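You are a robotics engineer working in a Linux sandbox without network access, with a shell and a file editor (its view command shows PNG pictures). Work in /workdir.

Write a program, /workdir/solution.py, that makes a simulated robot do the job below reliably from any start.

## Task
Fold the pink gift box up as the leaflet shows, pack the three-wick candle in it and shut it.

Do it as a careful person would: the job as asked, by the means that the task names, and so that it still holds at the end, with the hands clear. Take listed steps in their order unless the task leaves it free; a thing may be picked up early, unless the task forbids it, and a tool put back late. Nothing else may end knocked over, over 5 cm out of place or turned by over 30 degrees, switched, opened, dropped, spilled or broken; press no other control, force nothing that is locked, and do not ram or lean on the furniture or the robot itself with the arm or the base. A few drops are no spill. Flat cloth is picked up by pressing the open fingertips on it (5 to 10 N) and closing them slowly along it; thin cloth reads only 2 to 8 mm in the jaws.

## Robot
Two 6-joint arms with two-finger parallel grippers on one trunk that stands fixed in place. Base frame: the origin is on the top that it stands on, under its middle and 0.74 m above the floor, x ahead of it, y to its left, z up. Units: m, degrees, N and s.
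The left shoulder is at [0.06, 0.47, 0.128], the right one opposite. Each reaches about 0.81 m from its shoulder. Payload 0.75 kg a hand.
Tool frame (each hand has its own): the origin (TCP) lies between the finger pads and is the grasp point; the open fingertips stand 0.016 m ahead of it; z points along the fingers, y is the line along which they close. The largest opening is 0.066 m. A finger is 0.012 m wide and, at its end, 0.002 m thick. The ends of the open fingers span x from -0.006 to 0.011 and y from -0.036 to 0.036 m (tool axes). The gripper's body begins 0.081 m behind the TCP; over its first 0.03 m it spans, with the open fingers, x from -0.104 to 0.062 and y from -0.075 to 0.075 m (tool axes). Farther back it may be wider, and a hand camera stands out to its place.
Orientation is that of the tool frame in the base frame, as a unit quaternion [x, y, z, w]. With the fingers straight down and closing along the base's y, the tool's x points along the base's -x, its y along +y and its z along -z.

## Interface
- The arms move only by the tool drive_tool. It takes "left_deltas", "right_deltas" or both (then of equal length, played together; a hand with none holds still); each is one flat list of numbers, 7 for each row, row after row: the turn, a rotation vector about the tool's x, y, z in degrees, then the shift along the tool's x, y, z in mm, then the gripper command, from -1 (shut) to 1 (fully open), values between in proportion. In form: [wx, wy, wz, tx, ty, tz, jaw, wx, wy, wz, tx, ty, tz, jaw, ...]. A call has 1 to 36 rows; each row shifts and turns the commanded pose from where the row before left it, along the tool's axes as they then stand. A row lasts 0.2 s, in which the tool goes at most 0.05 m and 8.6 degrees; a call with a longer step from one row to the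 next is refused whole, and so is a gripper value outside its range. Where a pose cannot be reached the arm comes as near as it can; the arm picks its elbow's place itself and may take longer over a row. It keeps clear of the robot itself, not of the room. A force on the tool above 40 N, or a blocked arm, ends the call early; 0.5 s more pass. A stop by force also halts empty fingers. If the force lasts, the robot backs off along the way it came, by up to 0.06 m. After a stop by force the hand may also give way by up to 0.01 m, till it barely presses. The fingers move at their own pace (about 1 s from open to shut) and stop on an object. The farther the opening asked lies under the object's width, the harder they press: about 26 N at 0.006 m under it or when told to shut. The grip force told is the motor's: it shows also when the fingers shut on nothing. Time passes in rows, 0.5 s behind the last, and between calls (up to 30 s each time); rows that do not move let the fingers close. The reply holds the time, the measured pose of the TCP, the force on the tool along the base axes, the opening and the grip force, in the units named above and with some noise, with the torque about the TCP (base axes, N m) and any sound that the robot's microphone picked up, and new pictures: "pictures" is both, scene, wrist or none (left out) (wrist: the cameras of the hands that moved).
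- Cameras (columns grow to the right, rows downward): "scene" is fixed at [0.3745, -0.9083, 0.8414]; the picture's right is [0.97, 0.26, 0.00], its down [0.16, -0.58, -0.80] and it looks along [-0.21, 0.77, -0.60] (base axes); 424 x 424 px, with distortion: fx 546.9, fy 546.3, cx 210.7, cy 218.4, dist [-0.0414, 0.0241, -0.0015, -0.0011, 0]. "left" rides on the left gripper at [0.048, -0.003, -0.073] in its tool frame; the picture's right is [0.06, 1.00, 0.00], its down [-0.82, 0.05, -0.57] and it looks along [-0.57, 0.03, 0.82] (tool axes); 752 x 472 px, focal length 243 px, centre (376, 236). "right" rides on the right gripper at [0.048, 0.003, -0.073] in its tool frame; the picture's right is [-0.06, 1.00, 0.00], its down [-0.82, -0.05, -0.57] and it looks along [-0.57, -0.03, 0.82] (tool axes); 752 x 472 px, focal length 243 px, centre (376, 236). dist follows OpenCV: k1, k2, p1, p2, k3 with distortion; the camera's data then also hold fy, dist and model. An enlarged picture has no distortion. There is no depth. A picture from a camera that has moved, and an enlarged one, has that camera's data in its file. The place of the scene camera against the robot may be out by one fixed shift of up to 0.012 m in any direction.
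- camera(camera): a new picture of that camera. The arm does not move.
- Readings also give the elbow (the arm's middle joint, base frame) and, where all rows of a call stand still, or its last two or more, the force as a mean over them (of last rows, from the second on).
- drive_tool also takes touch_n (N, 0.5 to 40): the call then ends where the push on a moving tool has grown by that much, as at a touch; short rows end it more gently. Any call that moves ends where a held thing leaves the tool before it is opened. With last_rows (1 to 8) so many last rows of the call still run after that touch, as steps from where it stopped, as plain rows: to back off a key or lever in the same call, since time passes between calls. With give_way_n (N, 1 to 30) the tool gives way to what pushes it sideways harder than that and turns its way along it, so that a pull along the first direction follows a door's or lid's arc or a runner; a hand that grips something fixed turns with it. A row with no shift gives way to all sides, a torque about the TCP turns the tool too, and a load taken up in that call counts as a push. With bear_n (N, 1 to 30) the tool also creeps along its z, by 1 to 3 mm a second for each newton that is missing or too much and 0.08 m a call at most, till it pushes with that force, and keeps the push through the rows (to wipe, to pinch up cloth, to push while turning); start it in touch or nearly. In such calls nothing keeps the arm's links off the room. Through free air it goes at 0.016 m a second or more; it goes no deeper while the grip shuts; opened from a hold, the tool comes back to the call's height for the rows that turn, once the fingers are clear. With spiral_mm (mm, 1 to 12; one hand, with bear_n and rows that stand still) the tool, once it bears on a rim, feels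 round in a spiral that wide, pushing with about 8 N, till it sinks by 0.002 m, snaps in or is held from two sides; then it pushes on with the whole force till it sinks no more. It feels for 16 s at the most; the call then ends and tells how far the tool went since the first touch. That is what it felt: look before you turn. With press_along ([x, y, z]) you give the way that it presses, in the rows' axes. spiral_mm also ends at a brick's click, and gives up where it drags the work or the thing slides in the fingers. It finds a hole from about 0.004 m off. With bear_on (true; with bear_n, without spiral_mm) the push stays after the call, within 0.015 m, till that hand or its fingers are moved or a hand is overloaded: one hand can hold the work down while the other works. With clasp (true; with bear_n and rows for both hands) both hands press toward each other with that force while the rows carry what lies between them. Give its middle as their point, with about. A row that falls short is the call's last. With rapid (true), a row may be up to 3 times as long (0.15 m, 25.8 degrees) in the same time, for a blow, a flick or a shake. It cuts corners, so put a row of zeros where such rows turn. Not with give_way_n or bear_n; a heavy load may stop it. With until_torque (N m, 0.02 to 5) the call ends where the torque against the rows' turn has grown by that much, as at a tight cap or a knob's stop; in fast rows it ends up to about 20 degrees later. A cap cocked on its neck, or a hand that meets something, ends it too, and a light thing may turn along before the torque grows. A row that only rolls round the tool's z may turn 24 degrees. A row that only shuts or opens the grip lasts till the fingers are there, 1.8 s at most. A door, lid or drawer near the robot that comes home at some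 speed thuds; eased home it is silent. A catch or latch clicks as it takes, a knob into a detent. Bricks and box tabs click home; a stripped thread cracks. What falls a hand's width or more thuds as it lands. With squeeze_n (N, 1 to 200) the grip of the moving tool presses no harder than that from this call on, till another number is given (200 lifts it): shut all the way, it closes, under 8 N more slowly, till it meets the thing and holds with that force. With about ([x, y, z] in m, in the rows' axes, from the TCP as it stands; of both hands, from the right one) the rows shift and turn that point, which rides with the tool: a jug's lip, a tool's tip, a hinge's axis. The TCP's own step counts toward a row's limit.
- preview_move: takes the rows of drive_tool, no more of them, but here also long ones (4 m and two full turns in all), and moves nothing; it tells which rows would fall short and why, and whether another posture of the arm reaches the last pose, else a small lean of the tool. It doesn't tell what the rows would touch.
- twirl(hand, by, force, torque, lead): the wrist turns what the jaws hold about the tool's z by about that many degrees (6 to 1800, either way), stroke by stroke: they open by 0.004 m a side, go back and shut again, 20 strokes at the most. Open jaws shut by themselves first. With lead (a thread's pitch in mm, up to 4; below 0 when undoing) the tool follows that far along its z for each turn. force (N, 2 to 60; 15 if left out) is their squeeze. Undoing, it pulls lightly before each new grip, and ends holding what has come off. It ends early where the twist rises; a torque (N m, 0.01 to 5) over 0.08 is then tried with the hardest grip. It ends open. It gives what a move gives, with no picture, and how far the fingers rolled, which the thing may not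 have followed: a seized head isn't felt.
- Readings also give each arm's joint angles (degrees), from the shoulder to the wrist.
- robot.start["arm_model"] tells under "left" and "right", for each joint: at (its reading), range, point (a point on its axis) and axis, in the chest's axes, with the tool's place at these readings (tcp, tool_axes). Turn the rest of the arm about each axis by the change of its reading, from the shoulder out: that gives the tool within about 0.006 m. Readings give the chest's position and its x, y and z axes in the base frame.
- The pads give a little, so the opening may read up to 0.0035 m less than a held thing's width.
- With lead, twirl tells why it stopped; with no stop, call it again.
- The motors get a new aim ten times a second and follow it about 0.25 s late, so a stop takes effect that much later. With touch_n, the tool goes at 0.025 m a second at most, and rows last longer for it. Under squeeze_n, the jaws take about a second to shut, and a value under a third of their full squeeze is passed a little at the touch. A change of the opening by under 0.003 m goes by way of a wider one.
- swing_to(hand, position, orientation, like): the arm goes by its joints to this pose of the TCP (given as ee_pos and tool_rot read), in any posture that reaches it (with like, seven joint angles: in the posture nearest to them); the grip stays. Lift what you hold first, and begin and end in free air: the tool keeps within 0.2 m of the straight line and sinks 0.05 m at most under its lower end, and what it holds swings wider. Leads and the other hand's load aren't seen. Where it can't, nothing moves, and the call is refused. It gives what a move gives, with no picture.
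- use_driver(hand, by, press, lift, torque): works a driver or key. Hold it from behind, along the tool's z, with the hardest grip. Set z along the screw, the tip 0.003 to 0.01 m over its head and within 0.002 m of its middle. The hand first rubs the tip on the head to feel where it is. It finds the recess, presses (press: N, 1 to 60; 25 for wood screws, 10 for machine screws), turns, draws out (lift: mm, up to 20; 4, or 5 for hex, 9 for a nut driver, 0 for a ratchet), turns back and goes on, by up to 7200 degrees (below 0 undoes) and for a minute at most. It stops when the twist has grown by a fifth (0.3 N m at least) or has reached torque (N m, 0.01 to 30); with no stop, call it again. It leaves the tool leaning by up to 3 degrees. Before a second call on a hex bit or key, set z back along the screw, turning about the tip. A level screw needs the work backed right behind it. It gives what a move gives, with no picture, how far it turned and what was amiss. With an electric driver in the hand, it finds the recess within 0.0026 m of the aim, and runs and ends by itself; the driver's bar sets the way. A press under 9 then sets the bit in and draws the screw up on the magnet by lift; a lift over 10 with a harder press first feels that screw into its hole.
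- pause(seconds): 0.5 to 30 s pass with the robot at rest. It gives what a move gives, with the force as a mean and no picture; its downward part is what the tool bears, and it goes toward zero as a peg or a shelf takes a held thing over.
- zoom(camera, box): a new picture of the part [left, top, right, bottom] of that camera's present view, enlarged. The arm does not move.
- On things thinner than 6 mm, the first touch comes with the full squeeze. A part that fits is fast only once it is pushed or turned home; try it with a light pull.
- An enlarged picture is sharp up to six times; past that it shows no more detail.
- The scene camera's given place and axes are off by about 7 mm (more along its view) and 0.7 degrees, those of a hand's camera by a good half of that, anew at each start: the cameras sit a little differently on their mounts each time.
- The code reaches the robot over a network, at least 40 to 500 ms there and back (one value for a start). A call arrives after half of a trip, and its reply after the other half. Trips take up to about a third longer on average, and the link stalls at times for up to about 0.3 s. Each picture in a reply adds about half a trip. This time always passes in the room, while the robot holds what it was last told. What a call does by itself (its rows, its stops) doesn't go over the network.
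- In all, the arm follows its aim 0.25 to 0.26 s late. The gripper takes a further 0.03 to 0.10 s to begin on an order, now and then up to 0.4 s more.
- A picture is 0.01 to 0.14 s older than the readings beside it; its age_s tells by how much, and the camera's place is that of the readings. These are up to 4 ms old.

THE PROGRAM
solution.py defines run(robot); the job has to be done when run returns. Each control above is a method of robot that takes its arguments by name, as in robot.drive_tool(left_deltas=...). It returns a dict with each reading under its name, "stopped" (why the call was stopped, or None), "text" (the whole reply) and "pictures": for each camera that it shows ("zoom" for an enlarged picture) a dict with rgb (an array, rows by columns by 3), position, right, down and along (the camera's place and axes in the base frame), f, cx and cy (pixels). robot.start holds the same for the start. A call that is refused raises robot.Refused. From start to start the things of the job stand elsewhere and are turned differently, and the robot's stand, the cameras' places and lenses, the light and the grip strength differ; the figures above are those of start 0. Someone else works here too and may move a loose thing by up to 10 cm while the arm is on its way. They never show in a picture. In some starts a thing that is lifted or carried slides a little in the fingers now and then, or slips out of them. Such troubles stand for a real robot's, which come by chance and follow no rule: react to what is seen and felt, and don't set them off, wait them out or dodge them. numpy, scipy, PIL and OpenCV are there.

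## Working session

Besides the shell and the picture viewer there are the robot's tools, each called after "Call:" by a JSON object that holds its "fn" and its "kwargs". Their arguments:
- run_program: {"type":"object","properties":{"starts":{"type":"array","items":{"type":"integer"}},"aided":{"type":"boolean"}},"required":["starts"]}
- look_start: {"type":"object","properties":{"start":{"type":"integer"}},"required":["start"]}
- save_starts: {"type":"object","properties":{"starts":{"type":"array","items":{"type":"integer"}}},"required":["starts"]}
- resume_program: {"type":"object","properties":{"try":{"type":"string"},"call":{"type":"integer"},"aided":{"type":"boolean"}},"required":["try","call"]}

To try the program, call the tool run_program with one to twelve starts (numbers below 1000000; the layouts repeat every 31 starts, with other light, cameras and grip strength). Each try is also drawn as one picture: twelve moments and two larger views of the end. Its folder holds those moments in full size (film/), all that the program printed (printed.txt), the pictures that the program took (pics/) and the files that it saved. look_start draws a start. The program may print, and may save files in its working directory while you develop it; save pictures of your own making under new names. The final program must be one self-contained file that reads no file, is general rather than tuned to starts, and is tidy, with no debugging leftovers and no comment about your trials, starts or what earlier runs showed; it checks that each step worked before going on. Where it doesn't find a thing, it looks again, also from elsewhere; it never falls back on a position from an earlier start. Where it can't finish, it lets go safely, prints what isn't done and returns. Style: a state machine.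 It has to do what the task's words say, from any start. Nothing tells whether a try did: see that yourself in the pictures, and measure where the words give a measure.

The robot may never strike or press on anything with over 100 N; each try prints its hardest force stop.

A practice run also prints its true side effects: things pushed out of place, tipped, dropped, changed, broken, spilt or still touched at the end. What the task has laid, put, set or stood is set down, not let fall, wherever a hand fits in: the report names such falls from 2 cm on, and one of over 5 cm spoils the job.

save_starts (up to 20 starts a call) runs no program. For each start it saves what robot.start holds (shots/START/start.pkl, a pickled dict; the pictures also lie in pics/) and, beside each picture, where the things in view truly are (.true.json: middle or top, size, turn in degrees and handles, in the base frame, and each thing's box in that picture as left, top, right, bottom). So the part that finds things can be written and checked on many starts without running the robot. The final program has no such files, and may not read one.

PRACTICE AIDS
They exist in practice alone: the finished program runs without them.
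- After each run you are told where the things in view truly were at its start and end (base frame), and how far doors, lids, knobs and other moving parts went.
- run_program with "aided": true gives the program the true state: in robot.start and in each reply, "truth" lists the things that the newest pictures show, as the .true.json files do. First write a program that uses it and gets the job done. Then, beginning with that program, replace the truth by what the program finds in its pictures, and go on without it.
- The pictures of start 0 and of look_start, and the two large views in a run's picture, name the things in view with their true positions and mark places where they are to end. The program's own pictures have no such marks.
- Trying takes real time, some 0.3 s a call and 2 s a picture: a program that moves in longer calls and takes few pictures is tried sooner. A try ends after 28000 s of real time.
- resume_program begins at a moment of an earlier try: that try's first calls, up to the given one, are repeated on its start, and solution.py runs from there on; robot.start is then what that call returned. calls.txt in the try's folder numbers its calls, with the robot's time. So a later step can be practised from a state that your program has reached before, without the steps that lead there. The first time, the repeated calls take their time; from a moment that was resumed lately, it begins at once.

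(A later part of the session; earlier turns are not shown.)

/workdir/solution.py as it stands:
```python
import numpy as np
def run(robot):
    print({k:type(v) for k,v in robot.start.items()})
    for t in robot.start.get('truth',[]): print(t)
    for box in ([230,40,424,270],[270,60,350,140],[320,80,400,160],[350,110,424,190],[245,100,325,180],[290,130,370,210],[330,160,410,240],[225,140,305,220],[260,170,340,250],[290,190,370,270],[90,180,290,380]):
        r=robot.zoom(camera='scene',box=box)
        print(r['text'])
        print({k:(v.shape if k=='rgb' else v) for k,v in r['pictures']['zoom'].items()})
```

```bash
cd /workdir; ls runs/004_start7 runs/004_start7/pics; head -c 5000 runs/004_start7/printed.txt; python3 -c "
from PIL import Image
import glob
fs=sorted(glob.glob('runs/004_start7/pics/*zoom*.png'))
print(fs)
W=Image.new('RGB',(424*4,424*3))
for i,f in enumerate(fs):
    W.paste(Image.open(f),((i%4)*424,(i//4)*424))
W.save('pics/m1.png')
"
```

```text
runs/004_start7:
calls.txt
film
film.png
pics
printed.txt
solution.py

runs/004_start7/pics:
000_left.json
000_left.png
000_right.json
000_right.png
000_scene.json
000_scene.png
001_zoom.json
001_zoom.png
002_zoom.json
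002_zoom.png
003_zoom.json
003_zoom.png
004_zoom.json
004_zoom.png
005_zoom.json
005_zoom.png
006_zoom.json
006_zoom.png
007_zoom.json
007_zoom.png
008_zoom.json
008_zoom.png
010_zoom.json
010_zoom.png
011_zoom.json
011_zoom.png
012_zoom.json
012_zoom.png
{'stopped': <class 'NoneType'>, 'text': <class 'str'>, 't': <class 'float'>, 'left_ee_pos': <class 'list'>, 'left_tool_rot': <class 'list'>, 'left_ft_force': <class 'list'>, 'left_torque': <class 'list'>, 'left_opening': <class 'float'>, 'left_finger_force': <class 'float'>, 'left_joint angles': <class 'list'>, 'left_elbow': <class 'list'>, 'right_ee_pos': <class 'list'>, 'right_tool_rot': <class 'list'>, 'right_ft_force': <class 'list'>, 'right_torque': <class 'list'>, 'right_opening': <class 'float'>, 'right_finger_force': <class 'float'>, 'right_joint angles': <class 'list'>, 'right_elbow': <class 'list'>, 'chest position': <class 'list'>, 'chest axes': <class 'list'>, 'truth': <class 'list'>, 'pictures': <class 'dict'>, 'arm_model': <class 'dict'>}
{'name': 'pink gift box', 'centre': [0.163, -0.07, 0.002], 'size': [0.176, 0.108, 0.003], 'yaw': 112.0, 'tilt': 0, 'foot_top_z': [0.0, 0.003]}
{'name': 'three-wick candle', 'centre': [0.039, 0.225, 0.017], 'size': [0.125, 0.052, 0.034], 'yaw': -162.0, 'tilt': 0, 'foot_top_z': [0.0, 0.034]}
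{'name': 'pink gift box inside', 'top': [0.159, -0.071, 0.003], 'size': [0.132, 0.081], 'yaw': 112.0}
{'name': 'pink gift box left front ear', 'centre': [0.277, -0.141, 0.002], 'handles': [[0.28, -0.159, 0.002]], 'moves': 'turns', 'axis': [-0.93, -0.38, 0.0], 'pivot': [0.27, -0.118, 0.002], 'now': -0.0, 'shut_open': [90.0, 0.0]}
{'name': 'pink gift box front wall', 'centre': [0.237, -0.04, 0.002], 'moves': 'turns', 'axis': [0.38, -0.93, 0.0], 'pivot': [0.213, -0.05, 0.002], 'now': 0.0, 'shut_open': [90.0, 0.0]}
{'name': 'pink gift box right front ear', 'centre': [0.195, 0.06, 0.002], 'handles': [[0.185, 0.076, 0.002]], 'moves': 'turns', 'axis': [0.93, 0.38, 0.0], 'pivot': [0.206, 0.039, 0.002], 'now': -0.0, 'shut_open': [90.0, 0.0]}
{'name': 'pink gift box left outer wall', 'centre': [0.206, -0.176, 0.002], 'moves': 'turns', 'axis': [-0.93, -0.38, 0.0], 'pivot': [0.196, -0.152, 0.002], 'now': -0.0, 'shut_open': [90.0, 0.0]}
{'name': 'pink gift box left wall top', 'centre': [0.217, -0.204, 0.002], 'moves': 'turns', 'axis': [-0.93, -0.38, 0.0], 'pivot': [0.216, -0.201, 0.002], 'now': 0.0, 'shut_open': [90.0, 0.0]}
{'name': 'pink gift box left inner wall', 'centre': [0.228, -0.231, 0.002], 'handles': [[0.235, -0.248, 0.002]], 'moves': 'turns', 'axis': [-0.93, -0.38, 0.0], 'pivot': [0.218, -0.207, 0.002], 'now': 0.0, 'shut_open': [90.0, 0.0]}
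{'name': 'pink gift box right outer wall', 'centre': [0.119, 0.037, 0.002], 'moves': 'turns', 'axis': [0.93, 0.38, 0.0], 'pivot': [0.129, 0.012, 0.002], 'now': -0.0, 'shut_open': [90.0, 0.0]}
{'name': 'pink gift box left back ear', 'centre': [0.13, -0.2, 0.002], 'handles': [[0.14, -0.216, 0.002]], 'moves': 'turns', 'axis': [-0.93, -0.38, 0.0], 'pivot': [0.119, -0.179, 0.002], 'now': 0.0, 'shut_open': [90.0, 0.0]}
{'name': 'pink gift box right wall top', 'centre': [0.108, 0.064, 0.002], 'moves': 'turns', 'axis': [0.93, 0.38, 0.0], 'pivot': [0.11, 0.061, 0.002], 'now': 0.0, 'shut_open': [90.0, 0.0]}
{'name': 'pink gift box right inner wall', 'centre': [0.097, 0.092, 0.002], 'handles': [[0.09, 0.108, 0.002]], 'moves': 'turns', 'axis': [0.93, 0.38, 0.0], 'pivot': [0.107, 0.067, 0.002], 'now': 0.0, 'shut_open': [90.0, 0.0]}
{'name': 'pink gift box back wall', 'centre': [0.088, -0.1, 0.002], 'moves': 'turns', 'axis': [-0.38, 0.93, 0.0], 'pivot': [0.113, -0.09, 0.002], 'now': -0.0, 'shut_open': [90.0, 0.0]}
{'name': 'pink gift box left lid wing', 'centre': [0.05, -0.219, 0.002], 'handles': [[0.046, -0.239, 0.002]], 'moves': 'turns', 'axis': [-0.93, -0.38, 0.0], 'pivot': [0.045, -0.2, 0.002], 'now': 0.0, 'shut_open': [90.0, 0.0]}
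{'name': 'pink gift box lid', 'centre': [0.015, -0.13, 0.002], 'moves': 'turns', 'axis': [-0.38, 0.93, 0.0], 'pivot': [0.063, -0.11, 0.002], 'now': -0.0, 'shut_open': [90.0, 0.0]}
1.82 times; it has an f, cx and cy of its own
{'position': array([0.507 , 0.2888, 0.8045]), 'right': array([-0.5806,  0.8142,  0.    ]), 'down': array([ 0.6265,  0.4468, -0.6387]), 'along': array([-0.52  , -0.3708, -0.7695]), 'f': 855.2, 'cx': 21.4, 'cy': 328.6, 'age_s': 0.02, 'rgb': (424, 424, 3)}
5.23 times; it has an f, cx and cy of its own
{'position': array([0.507 , 0.2888, 0.8045]), 'right': array([-0.5806,  0.8142,  0.    ]), 'down': array([ 0.6265,  0.4468, -0.6387]), 'along': array([-0.52  , -0.3708, -0.7695]), 'f': 2457.0, 'cx': -311.1, 'cy': 835.2, 'age_s': 0.014, 'rgb': (424, 424, 3)}
5.20 times; it has an f, cx and cy of its own
{'position': array([0.507 , 0.2888, 0.8045]), 'right': array([-0.5806,  0.8142,  0.    ]), 'down': array([ 0.6265,  0.4468, -0.6387]), 'along': array([-0.52  , -0.3708, -0.7695]), 'f': 2441.9, 'cx': -570.3, 'cy': 727.3, 'age_s': 0.03, 'rgb': (424, 424, 3)}
5.24 times; it has an f, cx and cy of its own
{'position': array([0.507 , 0.2888, 0.8045]), 'right': array([-0.5806,  0.8142,  0.    ]), 'down': array([ 0.6265,  0.4468, -0.6387]), 'along': array([-0.52  , -0.3708, -0.7695]), 'f': 2459.6, 'cx': -719.2, 'cy['runs/004_start7/pics/001_zoom.png', 'runs/004_start7/pics/002_zoom.png', 'runs/004_start7/pics/003_zoom.png', 'runs/004_start7/pics/004_zoom.png', 'runs/004_start7/pics/005_zoom.png', 'runs/004_start7/pics/006_zoom.png', 'runs/004_start7/pics/007_zoom.png', 'runs/004_start7/pics/008_zoom.png', 'runs/004_start7/pics/010_zoom.png', 'runs/004_start7/pics/011_zoom.png', 'runs/004_start7/pics/012_zoom.png']
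```

View /workdir/pics/m1.png

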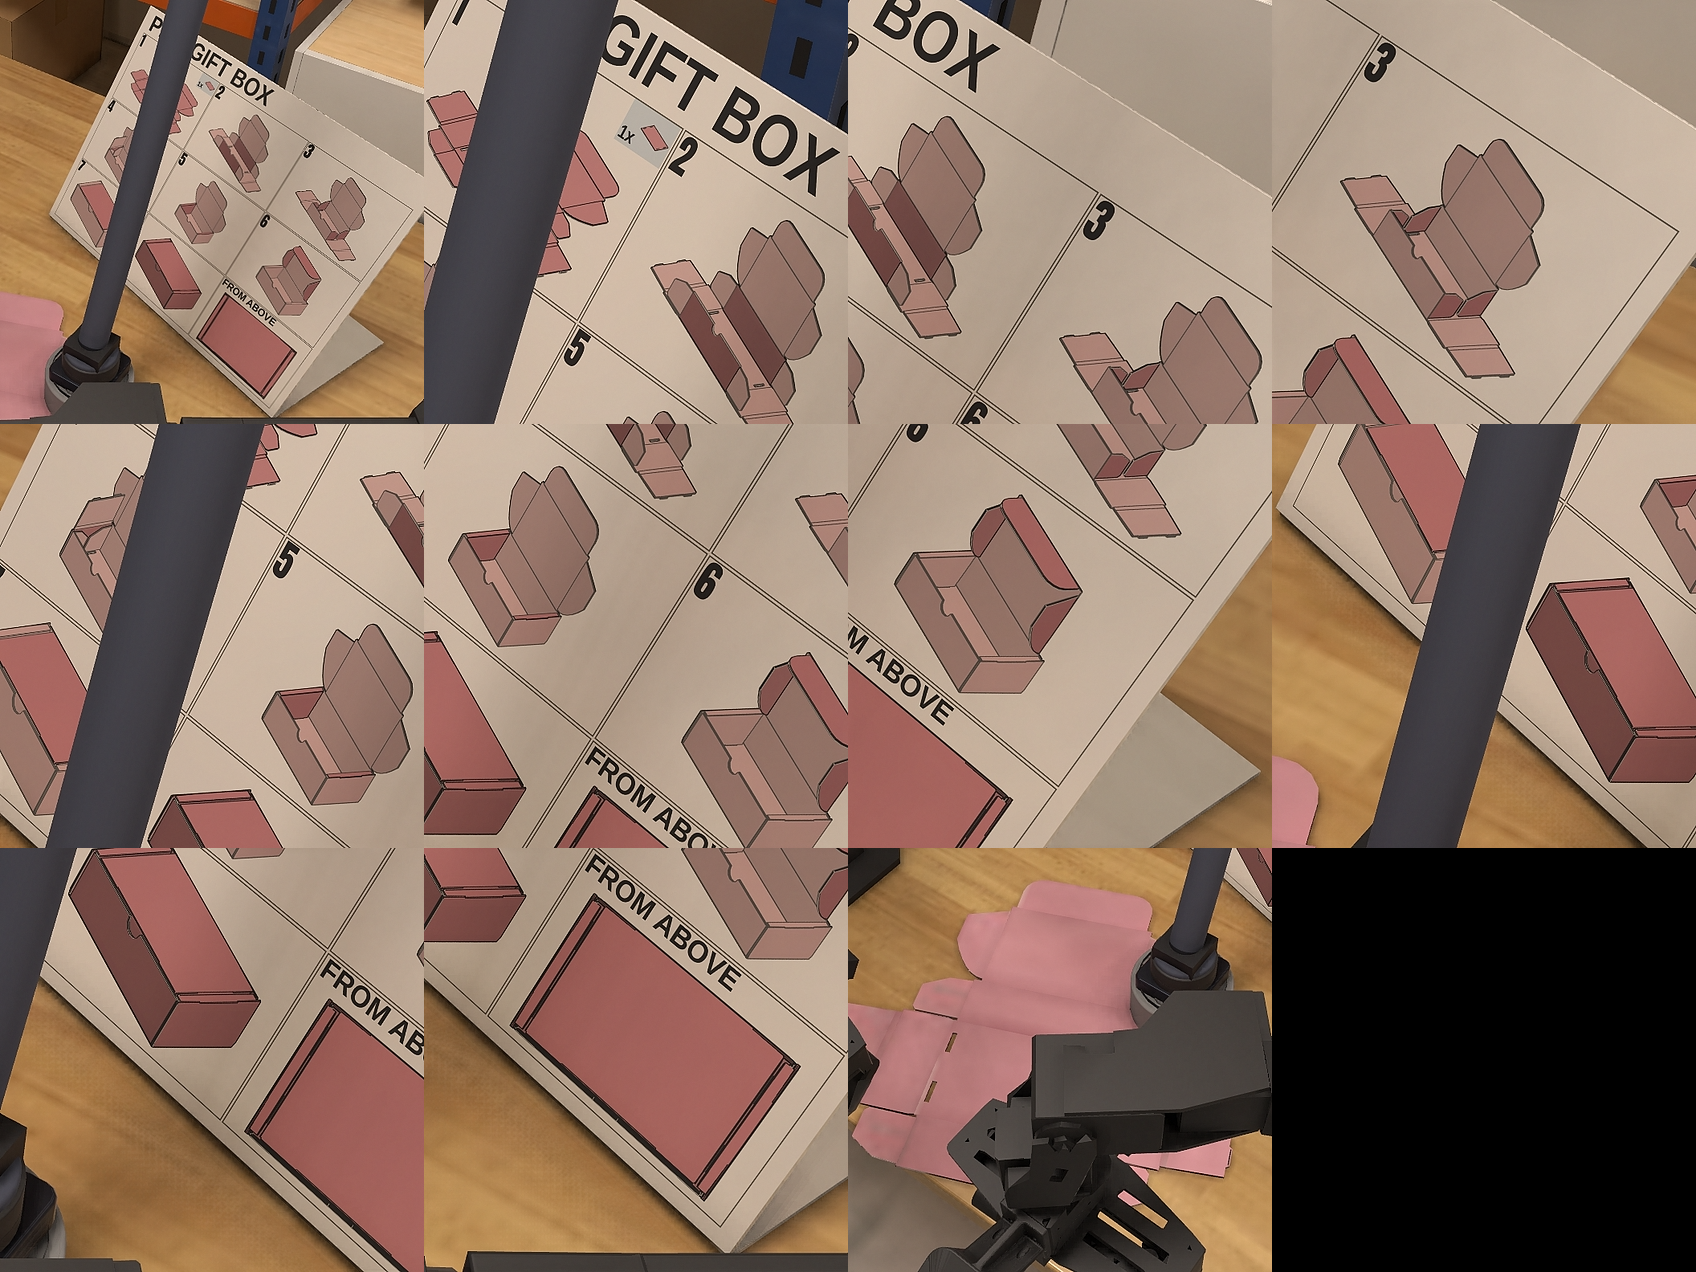

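```bash
cd /workdir; cat > geo.py <<'EOF'
import json,numpy as np,collections
acc=collections.defaultdict(lambda:collections.defaultdict(list))
for i in range(40):
    th={}
    for c in ['scene','left','right']:
        d=json.load(open(f'shots/{i}/pics/000_{c}.true.json'))
        for t in d['things']: th[t['name']]=t
    b=th['pink gift box']; c=np.array(b['centre'])
    if 'pink gift box left inner wall' in th and 'pink gift box right inner wall' in th:
        d=np.array(th['pink gift box right inner wall']['centre'])-th['pink gift box left inner wall']['centre']
        a=np.arctan2(d[1],d[0])-np.pi/2
    else: a=np.radians(b['yaw']-90)
    R=np.array([[np.cos(a),-np.sin(a),0],[np.sin(a),np.cos(a),0],[0,0,1]])
    c[2]=0
    for n,t in th.items():
        if 'pink' not in n: continue
        for k in ['centre','pivot','top']:
            if k in t: acc[n][k].append(R.T@(np.array(t[k])-c))
        if 'handles' in t: acc[n]['h'].append(R.T@(np.array(t['handles'][0])-c))
        if 'axis' in t: acc[n]['ax'].append(R.T@(np.array(t['axis']))/1000)
        if 'shut_open' in t: acc[n]['so'].append(np.array(t['shut_open'])/1000)
for n,d in acc.items():
    print(n,{k:(np.round(np.mean(v,0)*1000,1).tolist()) for k,v in d.items()},len(list(d.values())[0]))
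EOF
python3 geo.py; cat runs/004_start7/calls.txt
```

```text
pink gift box {'centre': [0.0, 0.0, 2.0]} 40
pink gift box inside {'top': [-4.0, 0.0, 3.0]} 35
pink gift box left front ear {'centre': [79.2, -108.6, 2.0], 'pivot': [81.2, -84.9, 2.0], 'h': [75.2, -126.9, 2.0], 'ax': [-1.0, 0.0, 0.0], 'so': [90.0, 0.0]} 26
pink gift box front wall {'centre': [80.0, 0.1, 2.0], 'pivot': [54.0, 0.0, 2.0], 'ax': [-0.0, -1.0, 0.0], 'so': [90.0, 0.0]} 28
pink gift box left outer wall {'centre': [-0.0, -115.1, 2.0], 'pivot': [0.0, -88.4, 2.0], 'ax': [-1.0, 0.0, 0.0], 'so': [90.0, 0.0]} 26
pink gift box left wall top {'centre': [-0.1, -144.9, 2.0], 'pivot': [-0.2, -141.3, 2.0], 'ax': [-1.0, 0.0, 0.0], 'so': [90.0, 0.0]} 25
pink gift box left inner wall {'centre': [-0.1, -174.1, 2.0], 'pivot': [0.0, -148.1, 2.0], 'h': [-0.0, -192.3, 2.0], 'ax': [-1.0, 0.0, 0.0], 'so': [90.0, 0.0]} 31
pink gift box right front ear {'centre': [79.1, 108.4, 2.0], 'pivot': [81.2, 84.9, 2.0], 'h': [75.1, 126.9, 2.0], 'ax': [1.0, -0.0, 0.0], 'so': [90.0, 0.0]} 36
pink gift box left back ear {'centre': [-79.3, -108.5, 2.0], 'pivot': [-81.4, -84.8, 2.0], 'h': [-75.4, -126.9, 2.0], 'ax': [-1.0, 0.0, 0.0], 'so': [90.0, 0.0]} 25
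pink gift box right outer wall {'centre': [-0.1, 115.1, 2.0], 'pivot': [-0.2, 88.2, 2.0], 'ax': [1.0, -0.0, 0.0], 'so': [90.0, 0.0]} 36
pink gift box back wall {'centre': [-80.6, 0.1, 2.0], 'pivot': [-54.1, 0.0, 2.0], 'ax': [0.0, 1.0, 0.0], 'so': [90.0, 0.0]} 27
pink gift box right wall top {'centre': [-0.3, 144.8, 2.0], 'pivot': [-0.1, 141.3, 2.0], 'ax': [1.0, 0.0, 0.0], 'so': [90.0, 0.0]} 35
pink gift box right inner wall {'centre': [-0.1, 174.1, 2.0], 'pivot': [-0.2, 148.1, 2.0], 'h': [-0.2, 192.4, 2.0], 'ax': [1.0, 0.0, 0.0], 'so': [90.0, 0.0]} 36
pink gift box left lid wing {'centre': [-160.7, -96.2, 2.0], 'pivot': [-157.9, -76.9, 2.0], 'h': [-172.0, -113.0, 2.0], 'ax': [-1.0, 0.0, 0.0], 'so': [90.0, 0.0]} 14
pink gift box lid {'centre': [-159.5, 0.0, 2.0], 'pivot': [-107.0, -0.0, 2.0], 'ax': [0.0, 1.0, 0.0], 'so': [90.0, 0.0]} 23
pink gift box right back ear {'centre': [-79.3, 108.5, 2.0], 'pivot': [-81.5, 84.8, 2.0], 'h': [-75.3, 126.9, 2.0], 'ax': [1.0, -0.0, 0.0], 'so': [90.0, 0.0]} 27
pink gift box right lid wing {'centre': [-160.6, 95.9, 2.0], 'pivot': [-157.7, 76.7, 2.0], 'h': [-172.1, 112.6, 2.0], 'ax': [1.0, 0.0, 0.0], 'so': [90.0, 0.0]} 12
pink gift box tuck flap {'centre': [-235.2, -0.4, 2.0], 'pivot': [-211.7, -0.3, 2.0], 'h': [-250.3, -0.2, 2.0], 'ax': [0.0, 1.0, 0.0], 'so': [90.0, 0.0]} 3
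1 0.4 s zoom
2 1.1 s zoom
3 1.8 s zoom
4 2.5 s zoom
5 3.4 s zoom
6 4.2 s zoom
7 4.9 s zoom
8 5.6 s zoom
9 6.3 s zoom
10 7.1 s zoom
11 7.8 s zoom
```

View /workdir/runs/004_start7/film.png

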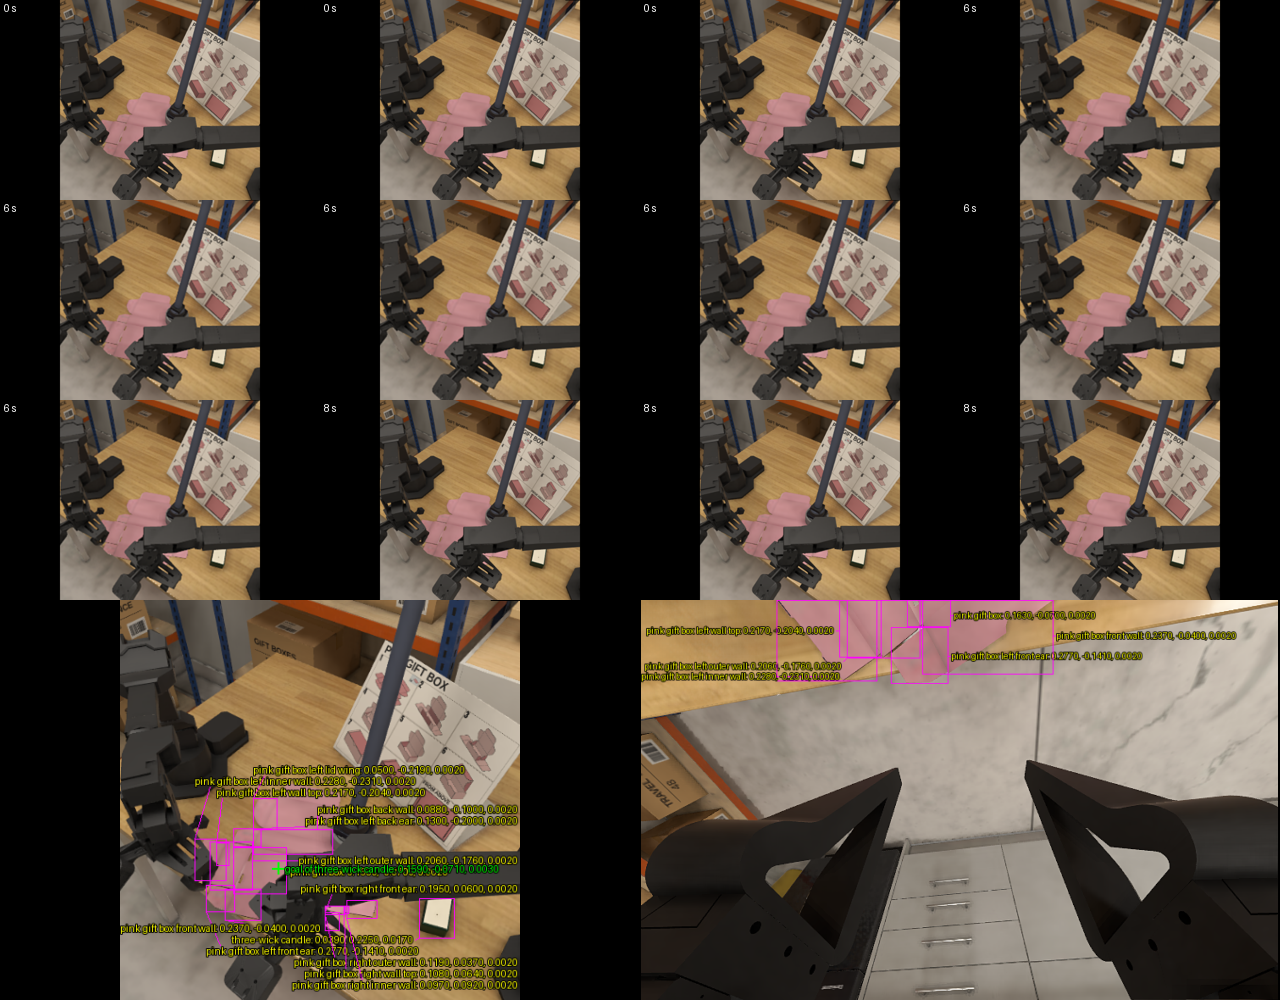

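```bash
mkdir -p /workdir/dev; cd /workdir/dev; cat > lib0.py <<'EOF'
import numpy as np, cv2, pickle
from scipy.spatial.transform import Rotation as Rot
np.set_printoptions(precision=4,suppress=True,linewidth=160)
def unit(v):
    v=np.asarray(v,float); return v/np.linalg.norm(v)
def frame(z,y):
    z=unit(z); y=np.asarray(y,float); y=unit(y-z*(y@z)); return np.column_stack([np.cross(y,z),y,z])
def framex(z,x):
    z=unit(z); x=np.asarray(x,float); x=unit(x-z*(x@z)); return np.column_stack([x,np.cross(z,x),z])
def rv(v): return Rot.from_rotvec(v).as_matrix()
class Rig:
    def __init__(s,robot):
        s.robot=robot; s.r=robot.start; s.log=[]
        s.cmd={h:s.meas(h) for h in('left','right')}
        s.jaw={h:float(np.clip(s.r[h+'_opening']/0.033-1,-1,1)) for h in('left','right')}
    def meas(s,h): return np.array(s.r[h+'_ee_pos']),Rot.from_quat(s.r[h+'_tool_rot']).as_matrix()
    def rows(s,h,way,n):
        p0,R0=s.cmd[h]; out=[]
        for p1,R1,j in way:
            out+=list(np.degrees(Rot.from_matrix(R0.T@R1).as_rotvec()))+list(R0.T@(p1-p0)*1000)+[j]
            p0,R0=p1,R1
        return [float(x) for x in out]
    def play(s,ways,**kw):
        n=max(len(w) for w in ways.values())
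        ways={h:w+[w[-1]]*(n-len(w)) for h,w in ways.items()}
        pic=kw.pop('pictures',None)
        for i in range(0,n,36):
            a={h+'_deltas':s.rows(h,w[i:i+36],0) for h,w in ways.items()}
            if pic and i+36>=n: a['pictures']=pic
            s.r=s.robot.drive_tool(**a,**kw)
            for h,w in ways.items():
                p,R,j=w[min(i+35,n-1)]; s.cmd[h]=(p,R); s.jaw[h]=j
            if s.r['stopped']:
                print('STOPPED',s.r['stopped'])
                for h in ways: s.cmd[h]=s.meas(h)
                break
        return s.r
    def line(s,h,p,R=None,j=None,step=0.03,turn=7,start=None,n=None):
        p0,R0,j0=start or (*s.cmd[h],s.jaw[h])
        R=R0 if R is None else R; j=j0 if j is None else j; p=p0 if p is None else np.array(p,float)
        w=Rot.from_matrix(R0.T@R).as_rotvec()
        n=n or max(1,int(np.ceil(max(np.linalg.norm(p-p0)/step,np.degrees(np.linalg.norm(w))/turn))))
        return [(p0+(p-p0)*k/n,R0@rv(w*k/n),j) for k in range(1,n+1)]
    def go(s,h,p,R=None,j=None,step=0.03,turn=7,**kw):
        return s.play({h:s.line(h,p,R,j,step,turn)},**kw)
    def show(s,h,tag=''):
        p,R=s.meas(h); pc,Rc=s.cmd[h]
        print(tag,h,'t',s.r['t'],'p',p*1000,'err',np.round((p-pc)*1000,1),np.round(np.degrees(Rot.from_matrix(R@Rc.T).as_rotvec()),1),'F',s.r[h+'_ft_force'],'o',s.r[h+'_opening'],s.r[h+'_finger_force'],'q',s.r[h+'_joint angles'])
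    def truth(s):
        return {t['name'].replace('pink gift box','box').replace('box ',''):t for t in s.r.get('truth',[])}
    def angles(s):
        T=s.truth(); print('   ',{k:t['now'] for k,t in T.items() if 'now' in t and abs(t['now'])>0.5},{k:T['box'][k] for k in('centre','yaw','tilt')} if 'box' in T else None)
def boxframe(T):
    b=T['box']; a=np.radians(b['yaw']-90); c=np.array(b['centre']); c[2]=0
    return c,rv([0,0,a])
EOF
cat > mk.sh <<'EOF'
#!/bin/bash
cd /workdir/dev; cat "$@" > ../solution.py; python3 -m py_compile ../solution.py
EOF
chmod +x mk.sh
cat > mont.py <<'EOF'
import sys,glob
from PIL import Image,ImageDraw
def mont(fs,cols,w,out='/workdir/pics/m1.png'):
    ims=[Image.open(f).convert('RGB') for f in fs]
    ims=[im.resize((w,int(im.height*w/im.width)),Image.LANCZOS) for im in ims]
    rows=[ims[i:i+cols] for i in range(0,len(ims),cols)]
    W=Image.new('RGB',(w*cols,sum(max(i.height for i in r) for r in rows)))
    y=0;k=0
    for r in rows:
        for i,im in enumerate(r):
            W.paste(im,(i*w,y)); ImageDraw.Draw(W).text((i*w+3,y+3),fs[k].split('/')[-1][:-4],fill=(0,255,0));k+=1
        y+=max(i.height for i in r)
    W.save(out)
if __name__=='__main__':
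    cols=int(sys.argv[1]);w=int(sys.argv[2]); mont(sys.argv[3:],cols,w)
EOF
cat > e1.py <<'EOF'
def run(robot):
    g=Rig(robot); c,B=boxframe(g.truth())
    for i in range(3):
        g.go('left',None); g.show('left','zero'); print(g.r['text']) if i==0 else 0
    # look from both sides
    for h,sg in(('left',1),('right',-1)):
        R=framex([0,-sg*0.0,-1],[0,sg,0])
        g.go(h,[0.2,sg*0.2,0.2],R); g.show(h,'over')
        g.go(h,None); g.show(h,'again')
    r=robot.camera(camera='left'); print(r['text']); r=robot.camera(camera='right')
    for h,sg in(('left',1),('right',-1)):
        R=framex([0,sg*0.5,-1],[0,sg,0])
        g.go(h,[0.2,sg*0.13,0.17],R,pictures='both'); g.show(h,'tilt')
    # left looks at right's fingers
    g.go('right',[0.22,-0.1,0.1],framex([0,0,-1],[0,-1,0]));g.show('right')
    g.go('left',[0.22,0.08,0.12],framex([0,-0.8,-1],[0,1,0]),pictures='both');g.show('left')
    g.go('right',None,j=-1); g.go('right',None,pictures='wrist');g.show('right')
    robot.camera(camera='left')
    g.go('right',[0.22,-0.1,0.1],framex([0,0,-1],[-1,0,0]));g.show('right')
    robot.camera(camera='left')
    robot.zoom(camera='right',box=[276,136,476,261])
    print(robot.preview_move(right_deltas=[0,0,0,200,-100,0,-1])['text'])
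EOF
./mk.sh lib0.py e1.py
```

```text
(no output)
```

Call:
{"fn": "run_program", "kwargs": {"starts": [4], "aided": true}}

```text
start 4: the program ran to its end; ended at 28 s after 20 calls; force stops 2, the hardest at 42 N; side effects: none; picture: runs/005_start4/film.png
truly, at the start (base frame, m): pink gift box middle [0.222, -0.018, 0.002], turned 64.0 degrees; three-wick candle middle [0.203, 0.263, 0.017], turned -61.0 degrees; pink gift box inside top [0.219, -0.017, 0.003], turned 64.0 degrees; pink gift box front wall middle [0.294, -0.053, 0.002], turned to 0.0 degrees (shut 90.0, open 0.0); pink gift box right front ear middle [0.341, 0.045, 0.002], turned to -0.0 degrees (shut 90.0, open 0.0); pink gift box left front ear middle [0.246, -0.151, 0.002], turned to -0.0 degrees (shut 90.0, open 0.0); pink gift box right outer wall middle [0.272, 0.085, 0.002], turned to -0.0 degrees (shut 90.0, open 0.0); pink gift box right wall top middle [0.285, 0.112, 0.002], turned to 0.0 degrees (shut 90.0, open 0.0); pink gift box right inner wall middle [0.298, 0.138, 0.002], turned to 0.0 degrees (shut 90.0, open 0.0); pink gift box left outer wall middle [0.172, -0.122, 0.002], turned to -0.0 degrees (shut 90.0, open 0.0); pink gift box back wall middle [0.15, 0.017, 0.002], turned to -0.0 degrees (shut 90.0, open 0.0); pink gift box right back ear middle [0.198, 0.114, 0.002], turned to 0.0 degrees (shut 90.0, open 0.0); pink gift box left wall top middle [0.159, -0.149, 0.002], turned to 0.0 degrees (shut 90.0, open 0.0); pink gift box left inner wall middle [0.146, -0.175, 0.002], turned to 0.0 degrees (shut 90.0, open 0.0); pink gift box left back ear middle [0.104, -0.081, 0.002], turned to 0.0 degrees (shut 90.0, open 0.0); pink gift box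 lid middle [0.079, 0.051, 0.002], turned to -0.0 degrees (shut 90.0, open 0.0)
truly, at the end (base frame, m): pink gift box middle [0.222, -0.018, 0.002], turned 64.0 degrees; three-wick candle middle [0.203, 0.263, 0.017], turned -61.0 degrees; pink gift box inside top [0.219, -0.017, 0.003], turned 64.0 degrees; pink gift box right back ear middle [0.198, 0.114, 0.002], turned to 0.0 degrees (shut 90.0, open 0.0); pink gift box left outer wall middle [0.172, -0.122, 0.002], turned to -0.0 degrees (shut 90.0, open 0.0); pink gift box right outer wall middle [0.272, 0.085, 0.002], turned to -0.0 degrees (shut 90.0, open 0.0); pink gift box right wall top middle [0.285, 0.112, 0.002], turned to 0.0 degrees (shut 90.0, open 0.0); pink gift box left front ear middle [0.246, -0.151, 0.002], turned to -0.0 degrees (shut 90.0, open 0.0); pink gift box left wall top middle [0.159, -0.149, 0.002], turned to 0.0 degrees (shut 90.0, open 0.0); pink gift box right inner wall middle [0.298, 0.138, 0.002], turned to 0.0 degrees (shut 90.0, open 0.0); pink gift box front wall middle [0.294, -0.053, 0.002], turned to 0.0 degrees (shut 90.0, open 0.0); pink gift box right lid wing middle [0.12, 0.138, 0.002], turned to 0.0 degrees (shut 90.0, open 0.0); pink gift box left inner wall middle [0.146, -0.175, 0.002], turned to 0.0 degrees (shut 90.0, open 0.0); pink gift box left back ear middle [0.104, -0.081, 0.002], turned to 0.0 degrees (shut 90.0, open 0.0); pink gift box back wall middle [0.15, 0.017, 0.002], turned to -0.0 degrees (shut 90.0, open 0.0); pink gift box right front ear middle [0.341, 0.045, 0.002], turned to -0.0 degrees (shut 90.0, open 0.0)
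truly, parts that move: pink gift box front wall turns from 90 (shut) to 0 (open) degrees: 0 at the start, 0 to 0 on the way, 0 at the end; pink gift box right front ear turns from 90 (shut) to 0 (open) degrees: -0 at the start, -0 to -0 on the way, -0 at the end; pink gift box left front ear turns from 90 (shut) to 0 (open) degrees: -0 at the start, -0 to -0 on the way, -0 at the end; pink gift box right outer wall turns from 90 (shut) to 0 (open) degrees: -0 at the start, -0 to -0 on the way, -0 at the end; pink gift box right wall top turns from 90 (shut) to 0 (open) degrees: 0 at the start, 0 to 0 on the way, 0 at the end; pink gift box right inner wall turns from 90 (shut) to 0 (open) degrees: 0 at the start, 0 to 0 on the way, 0 at the end; pink gift box left outer wall turns from 90 (shut) to 0 (open) degrees: -0 at the start, -0 to -0 on the way, -0 at the end; pink gift box back wall turns from 90 (shut) to 0 (open) degrees: -0 at the start, -0 to -0 on the way, -0 at the end
 0.0
right_joint angles: [55.6, 37.0, 0.0, 38.7, 0.1, 105.1, 55.5]
right_elbow: [0.1911, -0.2812, 0.3302]
left joints allow a turn about the tool's z of: [210.0, -130.0]
chest position: [-0.0, 0.0, 0.1281]
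chest axes: [[1.0, 0.0, 0.0], [0.0, 1.0, 0.0], [0.0, 0.0, 1.0]]
zero left t 1.9 p [312.7 278.5 275.5] err [ 0.  -0.1  0. ] [0. 0. 0.] F [0.0, -0.1, 0.4] o 0.0661 0.2 q [37.2, -7.1, 0.0, 89.0, 0.0, 98.6, 37.1]
zero left t 2.8 p [312.7 278.5 275.5] err [ 0.  -0.1  0. ] [0. 0. 0.] F [0.8, -0.2, 0.8] o 0.0661 0.1 q [37.2, -7.1, 0.0, 89.0, 0.0, 98.6, 37.1]
over left t 6.2 p [202.1 198.9 200.7] err [ 2.1 -1.1  0.7] [ 0.4 -0.2  0.6] F [2.2, -4.6, 3.6] o 0.0661 0.0 q [62.6, -9.6, 0.0, 106.0, -0.4, 83.9, -26.8]
again left t 7.1 p [201.5 199.3 200.1] err [ 1.5 -0.7  0.1] [ 0.5 -0.2  0.3] F [2.3, -5.1, 4.2] o 0.0661 0.0 q [62.7, -9.6, 0.0, 106.1, -0.4, 83.9, -26.9]
over right t 10.4 p [ 200.5 -198.4  198.2] err [ 0.5  1.6 -1.8] [-0.5 -0.2 -0.6] F [4.7, 9.8, 4.6] o 0.0659 0.0 q [62.8, -9.5, 0.0, 106.3, -0.4, 83.6, -26.5]
again right t 11.4 p [ 200.  -198.5  197.9] err [ 0.   1.5 -2.1] [-0.3  0.  -0.3] F [4.4, 10.3, 4.4] o 0.0659 0.0 q [62.8, -9.6, 0.0, 106.4, -0.2, 83.5, -26.8]
taken
tilt left t 13.7 p [200.6 131.9 170.2] err [0.6 1.9 0.2] [-0.1 -0.2  0.2] F [-3.3, 10.4, -4.3] o 0.0661 0.0 q [71.8, 18.8, 0.0, 79.7, -8.4, 106.7, -18.6]
STOPPED stopped in row 4 (right hand): the force on the tool passed its limit at 42 N (the readings are from after the stop) (hand on the other arm); the commanded pose is now the measured one
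tilt right t 15.7 p [ 205.9 -144.9  186.6] err [0. 0. 0.] [0. 0. 0.] F [3.4, 8.8, 7.1] o 0.0659 0.0 q [70.5, 14.3, 0.0, 82.3, -8.7, 105.5, -19.5]
 right t 17.5 p [ 222.8 -102.6  119.8] err [ 2.8 -2.6 19.8] [ 1.7 -1.2  1.8] F [0.1, -18.2, 17.1] o 0.0659 0.1 q [66.3, 9.8, 0.0, 98.4, -0.4, 69.7, -25.4]
STOPPED stopped in row 7 (left hand): the force on the tool passed its limit at 40 N (the readings are from after the stop) (hand on the other arm); the commanded pose is now the measured one
 left t 19.6 p [219.4 113.  116.4] err [0. 0. 0.] [0. 0. 0.] F [-3.6, 21.2, 9.8] o 0.0661 0.1 q [64.6, 8.2, 0.0, 101.5, 2.8, 68.5, -26.6]
 right t 22.6 p [ 222.  -106.   107.7] err [ 2.  -6.   7.7] [ 0.4 -0.7  0. ] F [-1.6, -14.0, -7.6] o 0.0 25.7 q [66.2, 10.9, 0.0, 99.4, -0.5, 69.1, -23.6]
 right t 26.5 p [ 217.9 -100.   109. ] err [-2.1  0.   9. ] [ 1.6 -0.3  0.6] F [-0.9, -3.0, -4.7] o 0.0 25.6 q [66.7, 10.9, 0.0, 99.1, 0.5, 68.5, 66.0]
every row is in reach
```

```bash
cd /workdir; head -c 1200 runs/005_start4/printed.txt; ls runs/005_start4/pics/*.png runs/005_start4/film; python3 dev/mont.py 3 660 $(ls runs/005_start4/pics/*.png | tail -n +4 | grep -v scene)
```

```text
zero left t 0.9 p [312.7 278.6 275.5] err [0. 0. 0.] [0. 0. 0.] F [0.6, 0.0, 1.5] o 0.0661 0.1 q [37.2, -7.1, 0.0, 89.0, 0.0, 98.6, 37.1]
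t: 0.9
left_ee_pos: [0.3127, 0.2786, 0.2755]
left_tool_rot: [0.001, 1.0, 0.003, -0.003]
left_ft_force: [0.6, 0.0, 1.5]
left_mean force: [0.62, -0.31, 1.06]
left_torque: [0.13, 0.23, -0.03]
left_opening: 0.0661
left_finger_force: 0.1
left_joint angles: [37.2, -7.1, 0.0, 89.0, 0.0, 98.6, 37.1]
left_elbow: [0.0783, 0.4548, 0.4347]
right_ee_pos: [0.3514, -0.0442, 0.2055]
right_tool_rot: [-0.001, 1.0, -0.006, -0.005]
right_ft_force: [7.7, 11.5, 6.8]
right_mean force: [6.84, 10.85, 6.68]
right_torque: [-0.26, 0.14, -0.05]
right_opening: 0.0659
right_finger_force: 0.0
right_joint angles: [55.6, 37.0, 0.0, 38.7, 0.1, 105.1, 55.5]
right_elbow: [0.1911, -0.2812, 0.3302]
left joints allow a turn about the tool's z of: [210.0, -130.0]
chest position: [-0.0, 0.0, 0.1281]
chest axes: [[1.0, 0.0, 0.0], [0.0, 1.0, 0.0], [0.0, 0.0, 1.0]]
zero left t 1.9 p [312.7 278.5 275.5] err [ 0.  -0.1  0. ] [0. 0. 0.] F [0.0, -0.1, 0.4] o 0.0661 0.2 q [37.2, -7.1, 0.0, 89.0, 0.0, 98.6, 37.1]
zero left t 2.8 p [312.7 278.5 275.5] err [ 0.  -0.1  0. ] [0. 0. 0.] F [0.8, -0.2, runs/005_start4/pics/000_left.png
runs/005_start4/pics/000_right.png
runs/005_start4/pics/000_scene.png
runs/005_start4/pics/010_left.png
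runs/005_start4/pics/011_right.png
runs/005_start4/pics/012_left.png
runs/005_start4/pics/012_scene.png
runs/005_start4/pics/013_right.png
runs/005_start4/pics/013_scene.png
runs/005_start4/pics/015_left.png
runs/005_start4/pics/015_scene.png
runs/005_start4/pics/017_right.png
runs/005_start4/pics/018_left.png
runs/005_start4/pics/021_left.png
runs/005_start4/pics/022_zoom.png

runs/005_start4/film:
00_0s.png
01_6s.png
02_6s.png
03_12s.png
04_14s.png
05_14s.png
06_16s.png
07_16s.png
08_20s.png
09_27s.png
10_27s.png
11_28s.png
```

View /workdir/pics/m1.png

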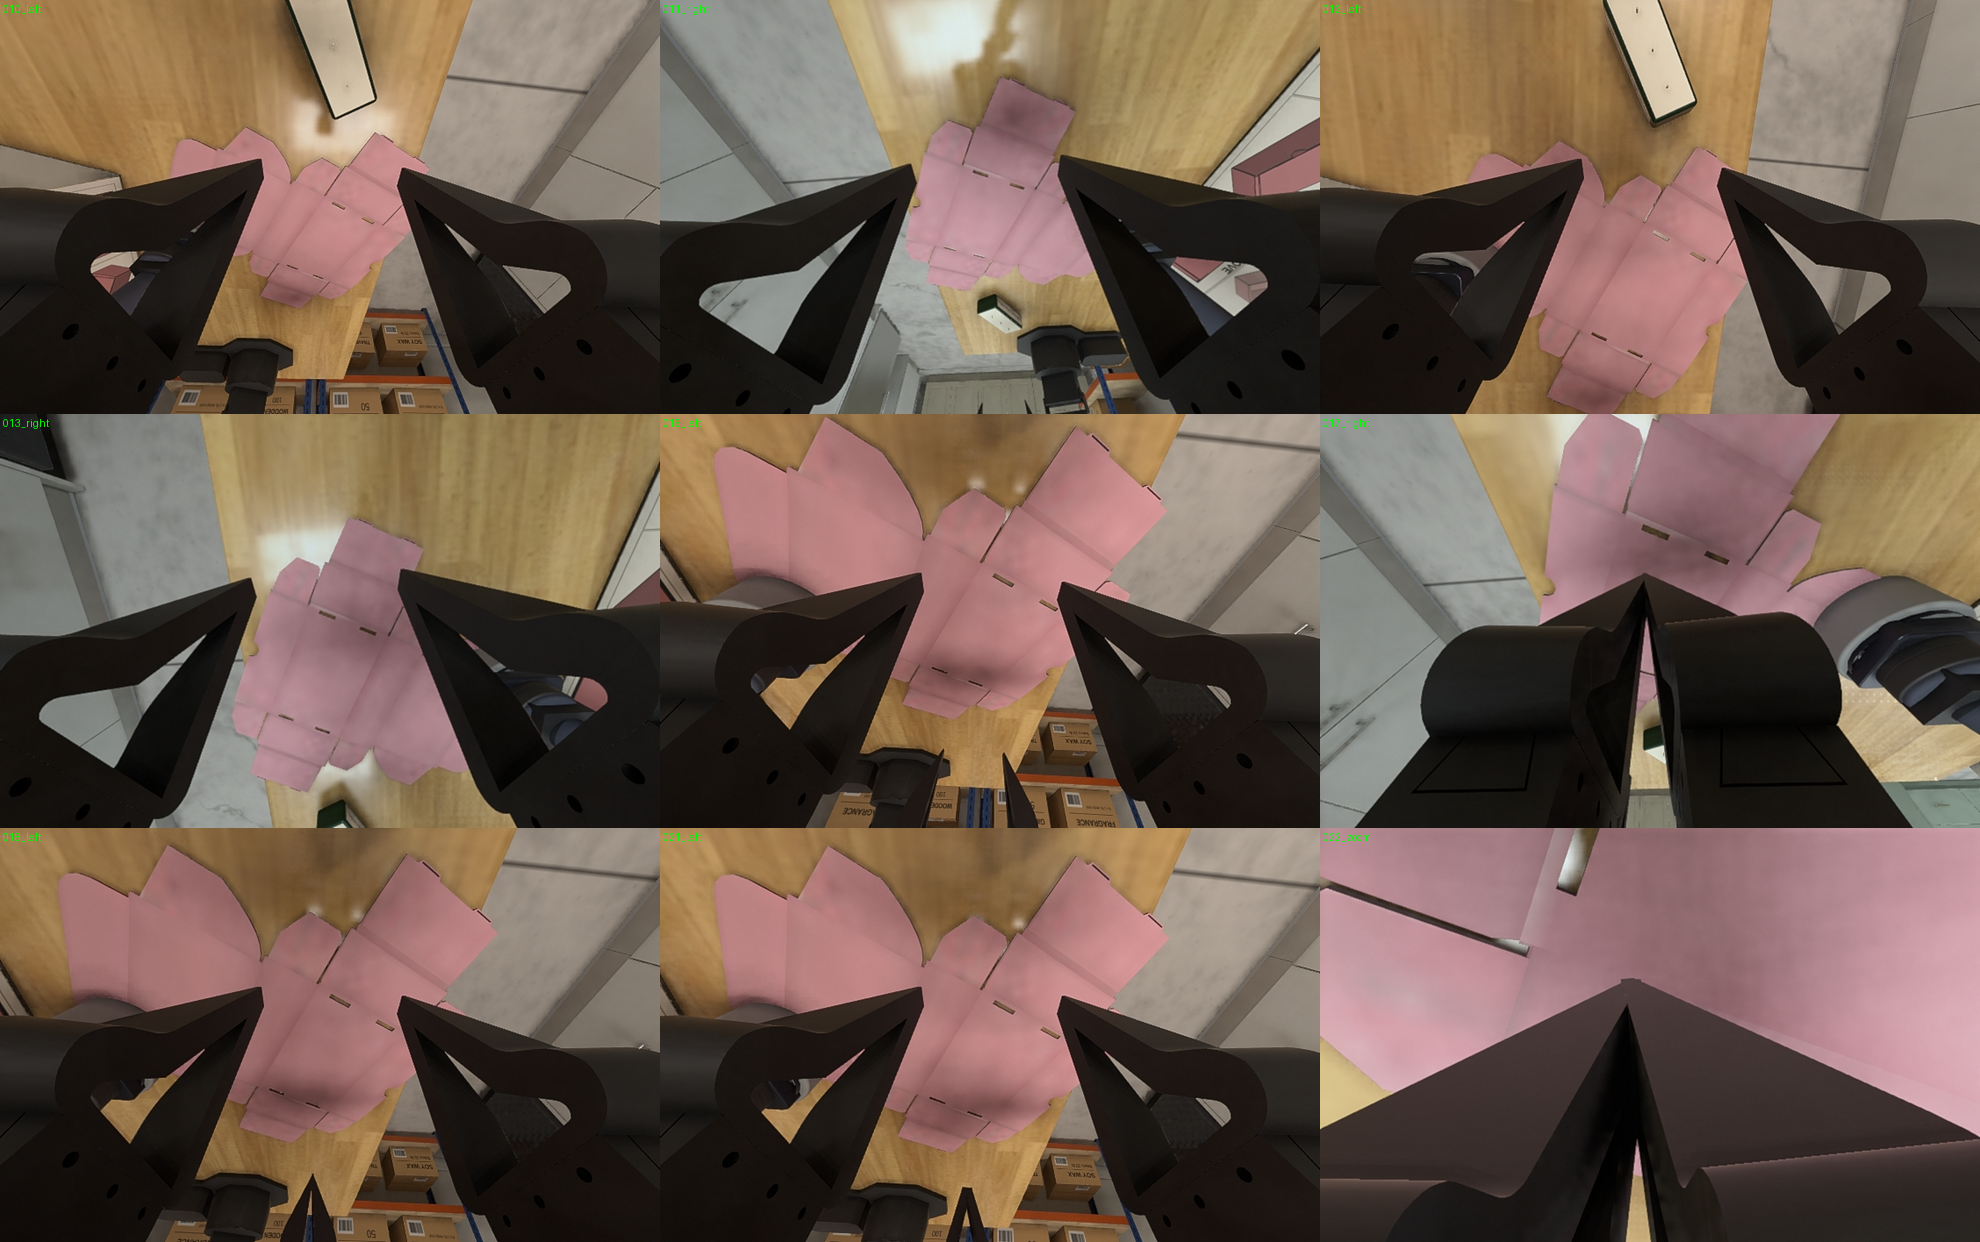

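```bash
cd /workdir/dev; cat >> lib0.py <<'EOF'
def proj(pic,P):
    d=np.atleast_2d(P)-pic['position']; z=d@pic['along']
    return np.column_stack([pic['cx']+pic['f']*(d@pic['right'])/z,pic['cy']+pic['f']*(d@pic['down'])/z])
def zoomat(g,P,half,cam='scene'):
    pic=g.robot.start['pictures']['scene']; u,v=proj(pic,P)[0]; h=half*pic['f']/((np.array(P)-pic['position'])@pic['along'])
    h=min(h,211);u=np.clip(u,h,423-h);v=np.clip(v,h,423-h)
    r=g.robot.zoom(camera=cam,box=[int(u-h),int(v-h),int(u+h),int(v+h)]); g.r=r
    return r['pictures']['zoom']
EOF
cat > e2.py <<'EOF'
def run(robot):
    g=Rig(robot); c,B=boxframe(g.truth()); out=[]
    g.go('left',[0.3,0.42,0.2],framex([0,0,-1],[-1,0.5,0]))
    g.go('right',[0.3,-0.4,0.2],framex([0,0,-1],[-1,-0.5,0]))
    for q,hf in(([-0.07,0,0],.24),([0.0,0.11,0],.12),([0.0,-0.11,0],.12),([-0.17,0.04,0],.11),([0.05,0.13,0],.08)):
        out.append(zoomat(g,c+B@q,hf))
    out.append(zoomat(g,[0.2,0.263,0],0.09))
    cam=robot.start['pictures']['scene']['position']
    hands=[]
    P=np.array([0.36,-0.08,0.25]); 
    z=unit([0.25,1,0]); v=unit(P-0.08*z-cam); z=unit(z-v*(z@v))
    for R in (framex(z,v),frame(z,v)):
      for j in (1,-1):
        g.go('right',P,R,j);g.go('right',None); g.show('right')
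        hands.append((zoomat(g,P-0.09*z,0.14),g.meas('right'),g.r['right_opening']))
    pickle.dump((out,hands,c,B),open('e2.pkl','wb'))
EOF
./mk.sh lib0.py e2.py
```

```text
(no output)
```

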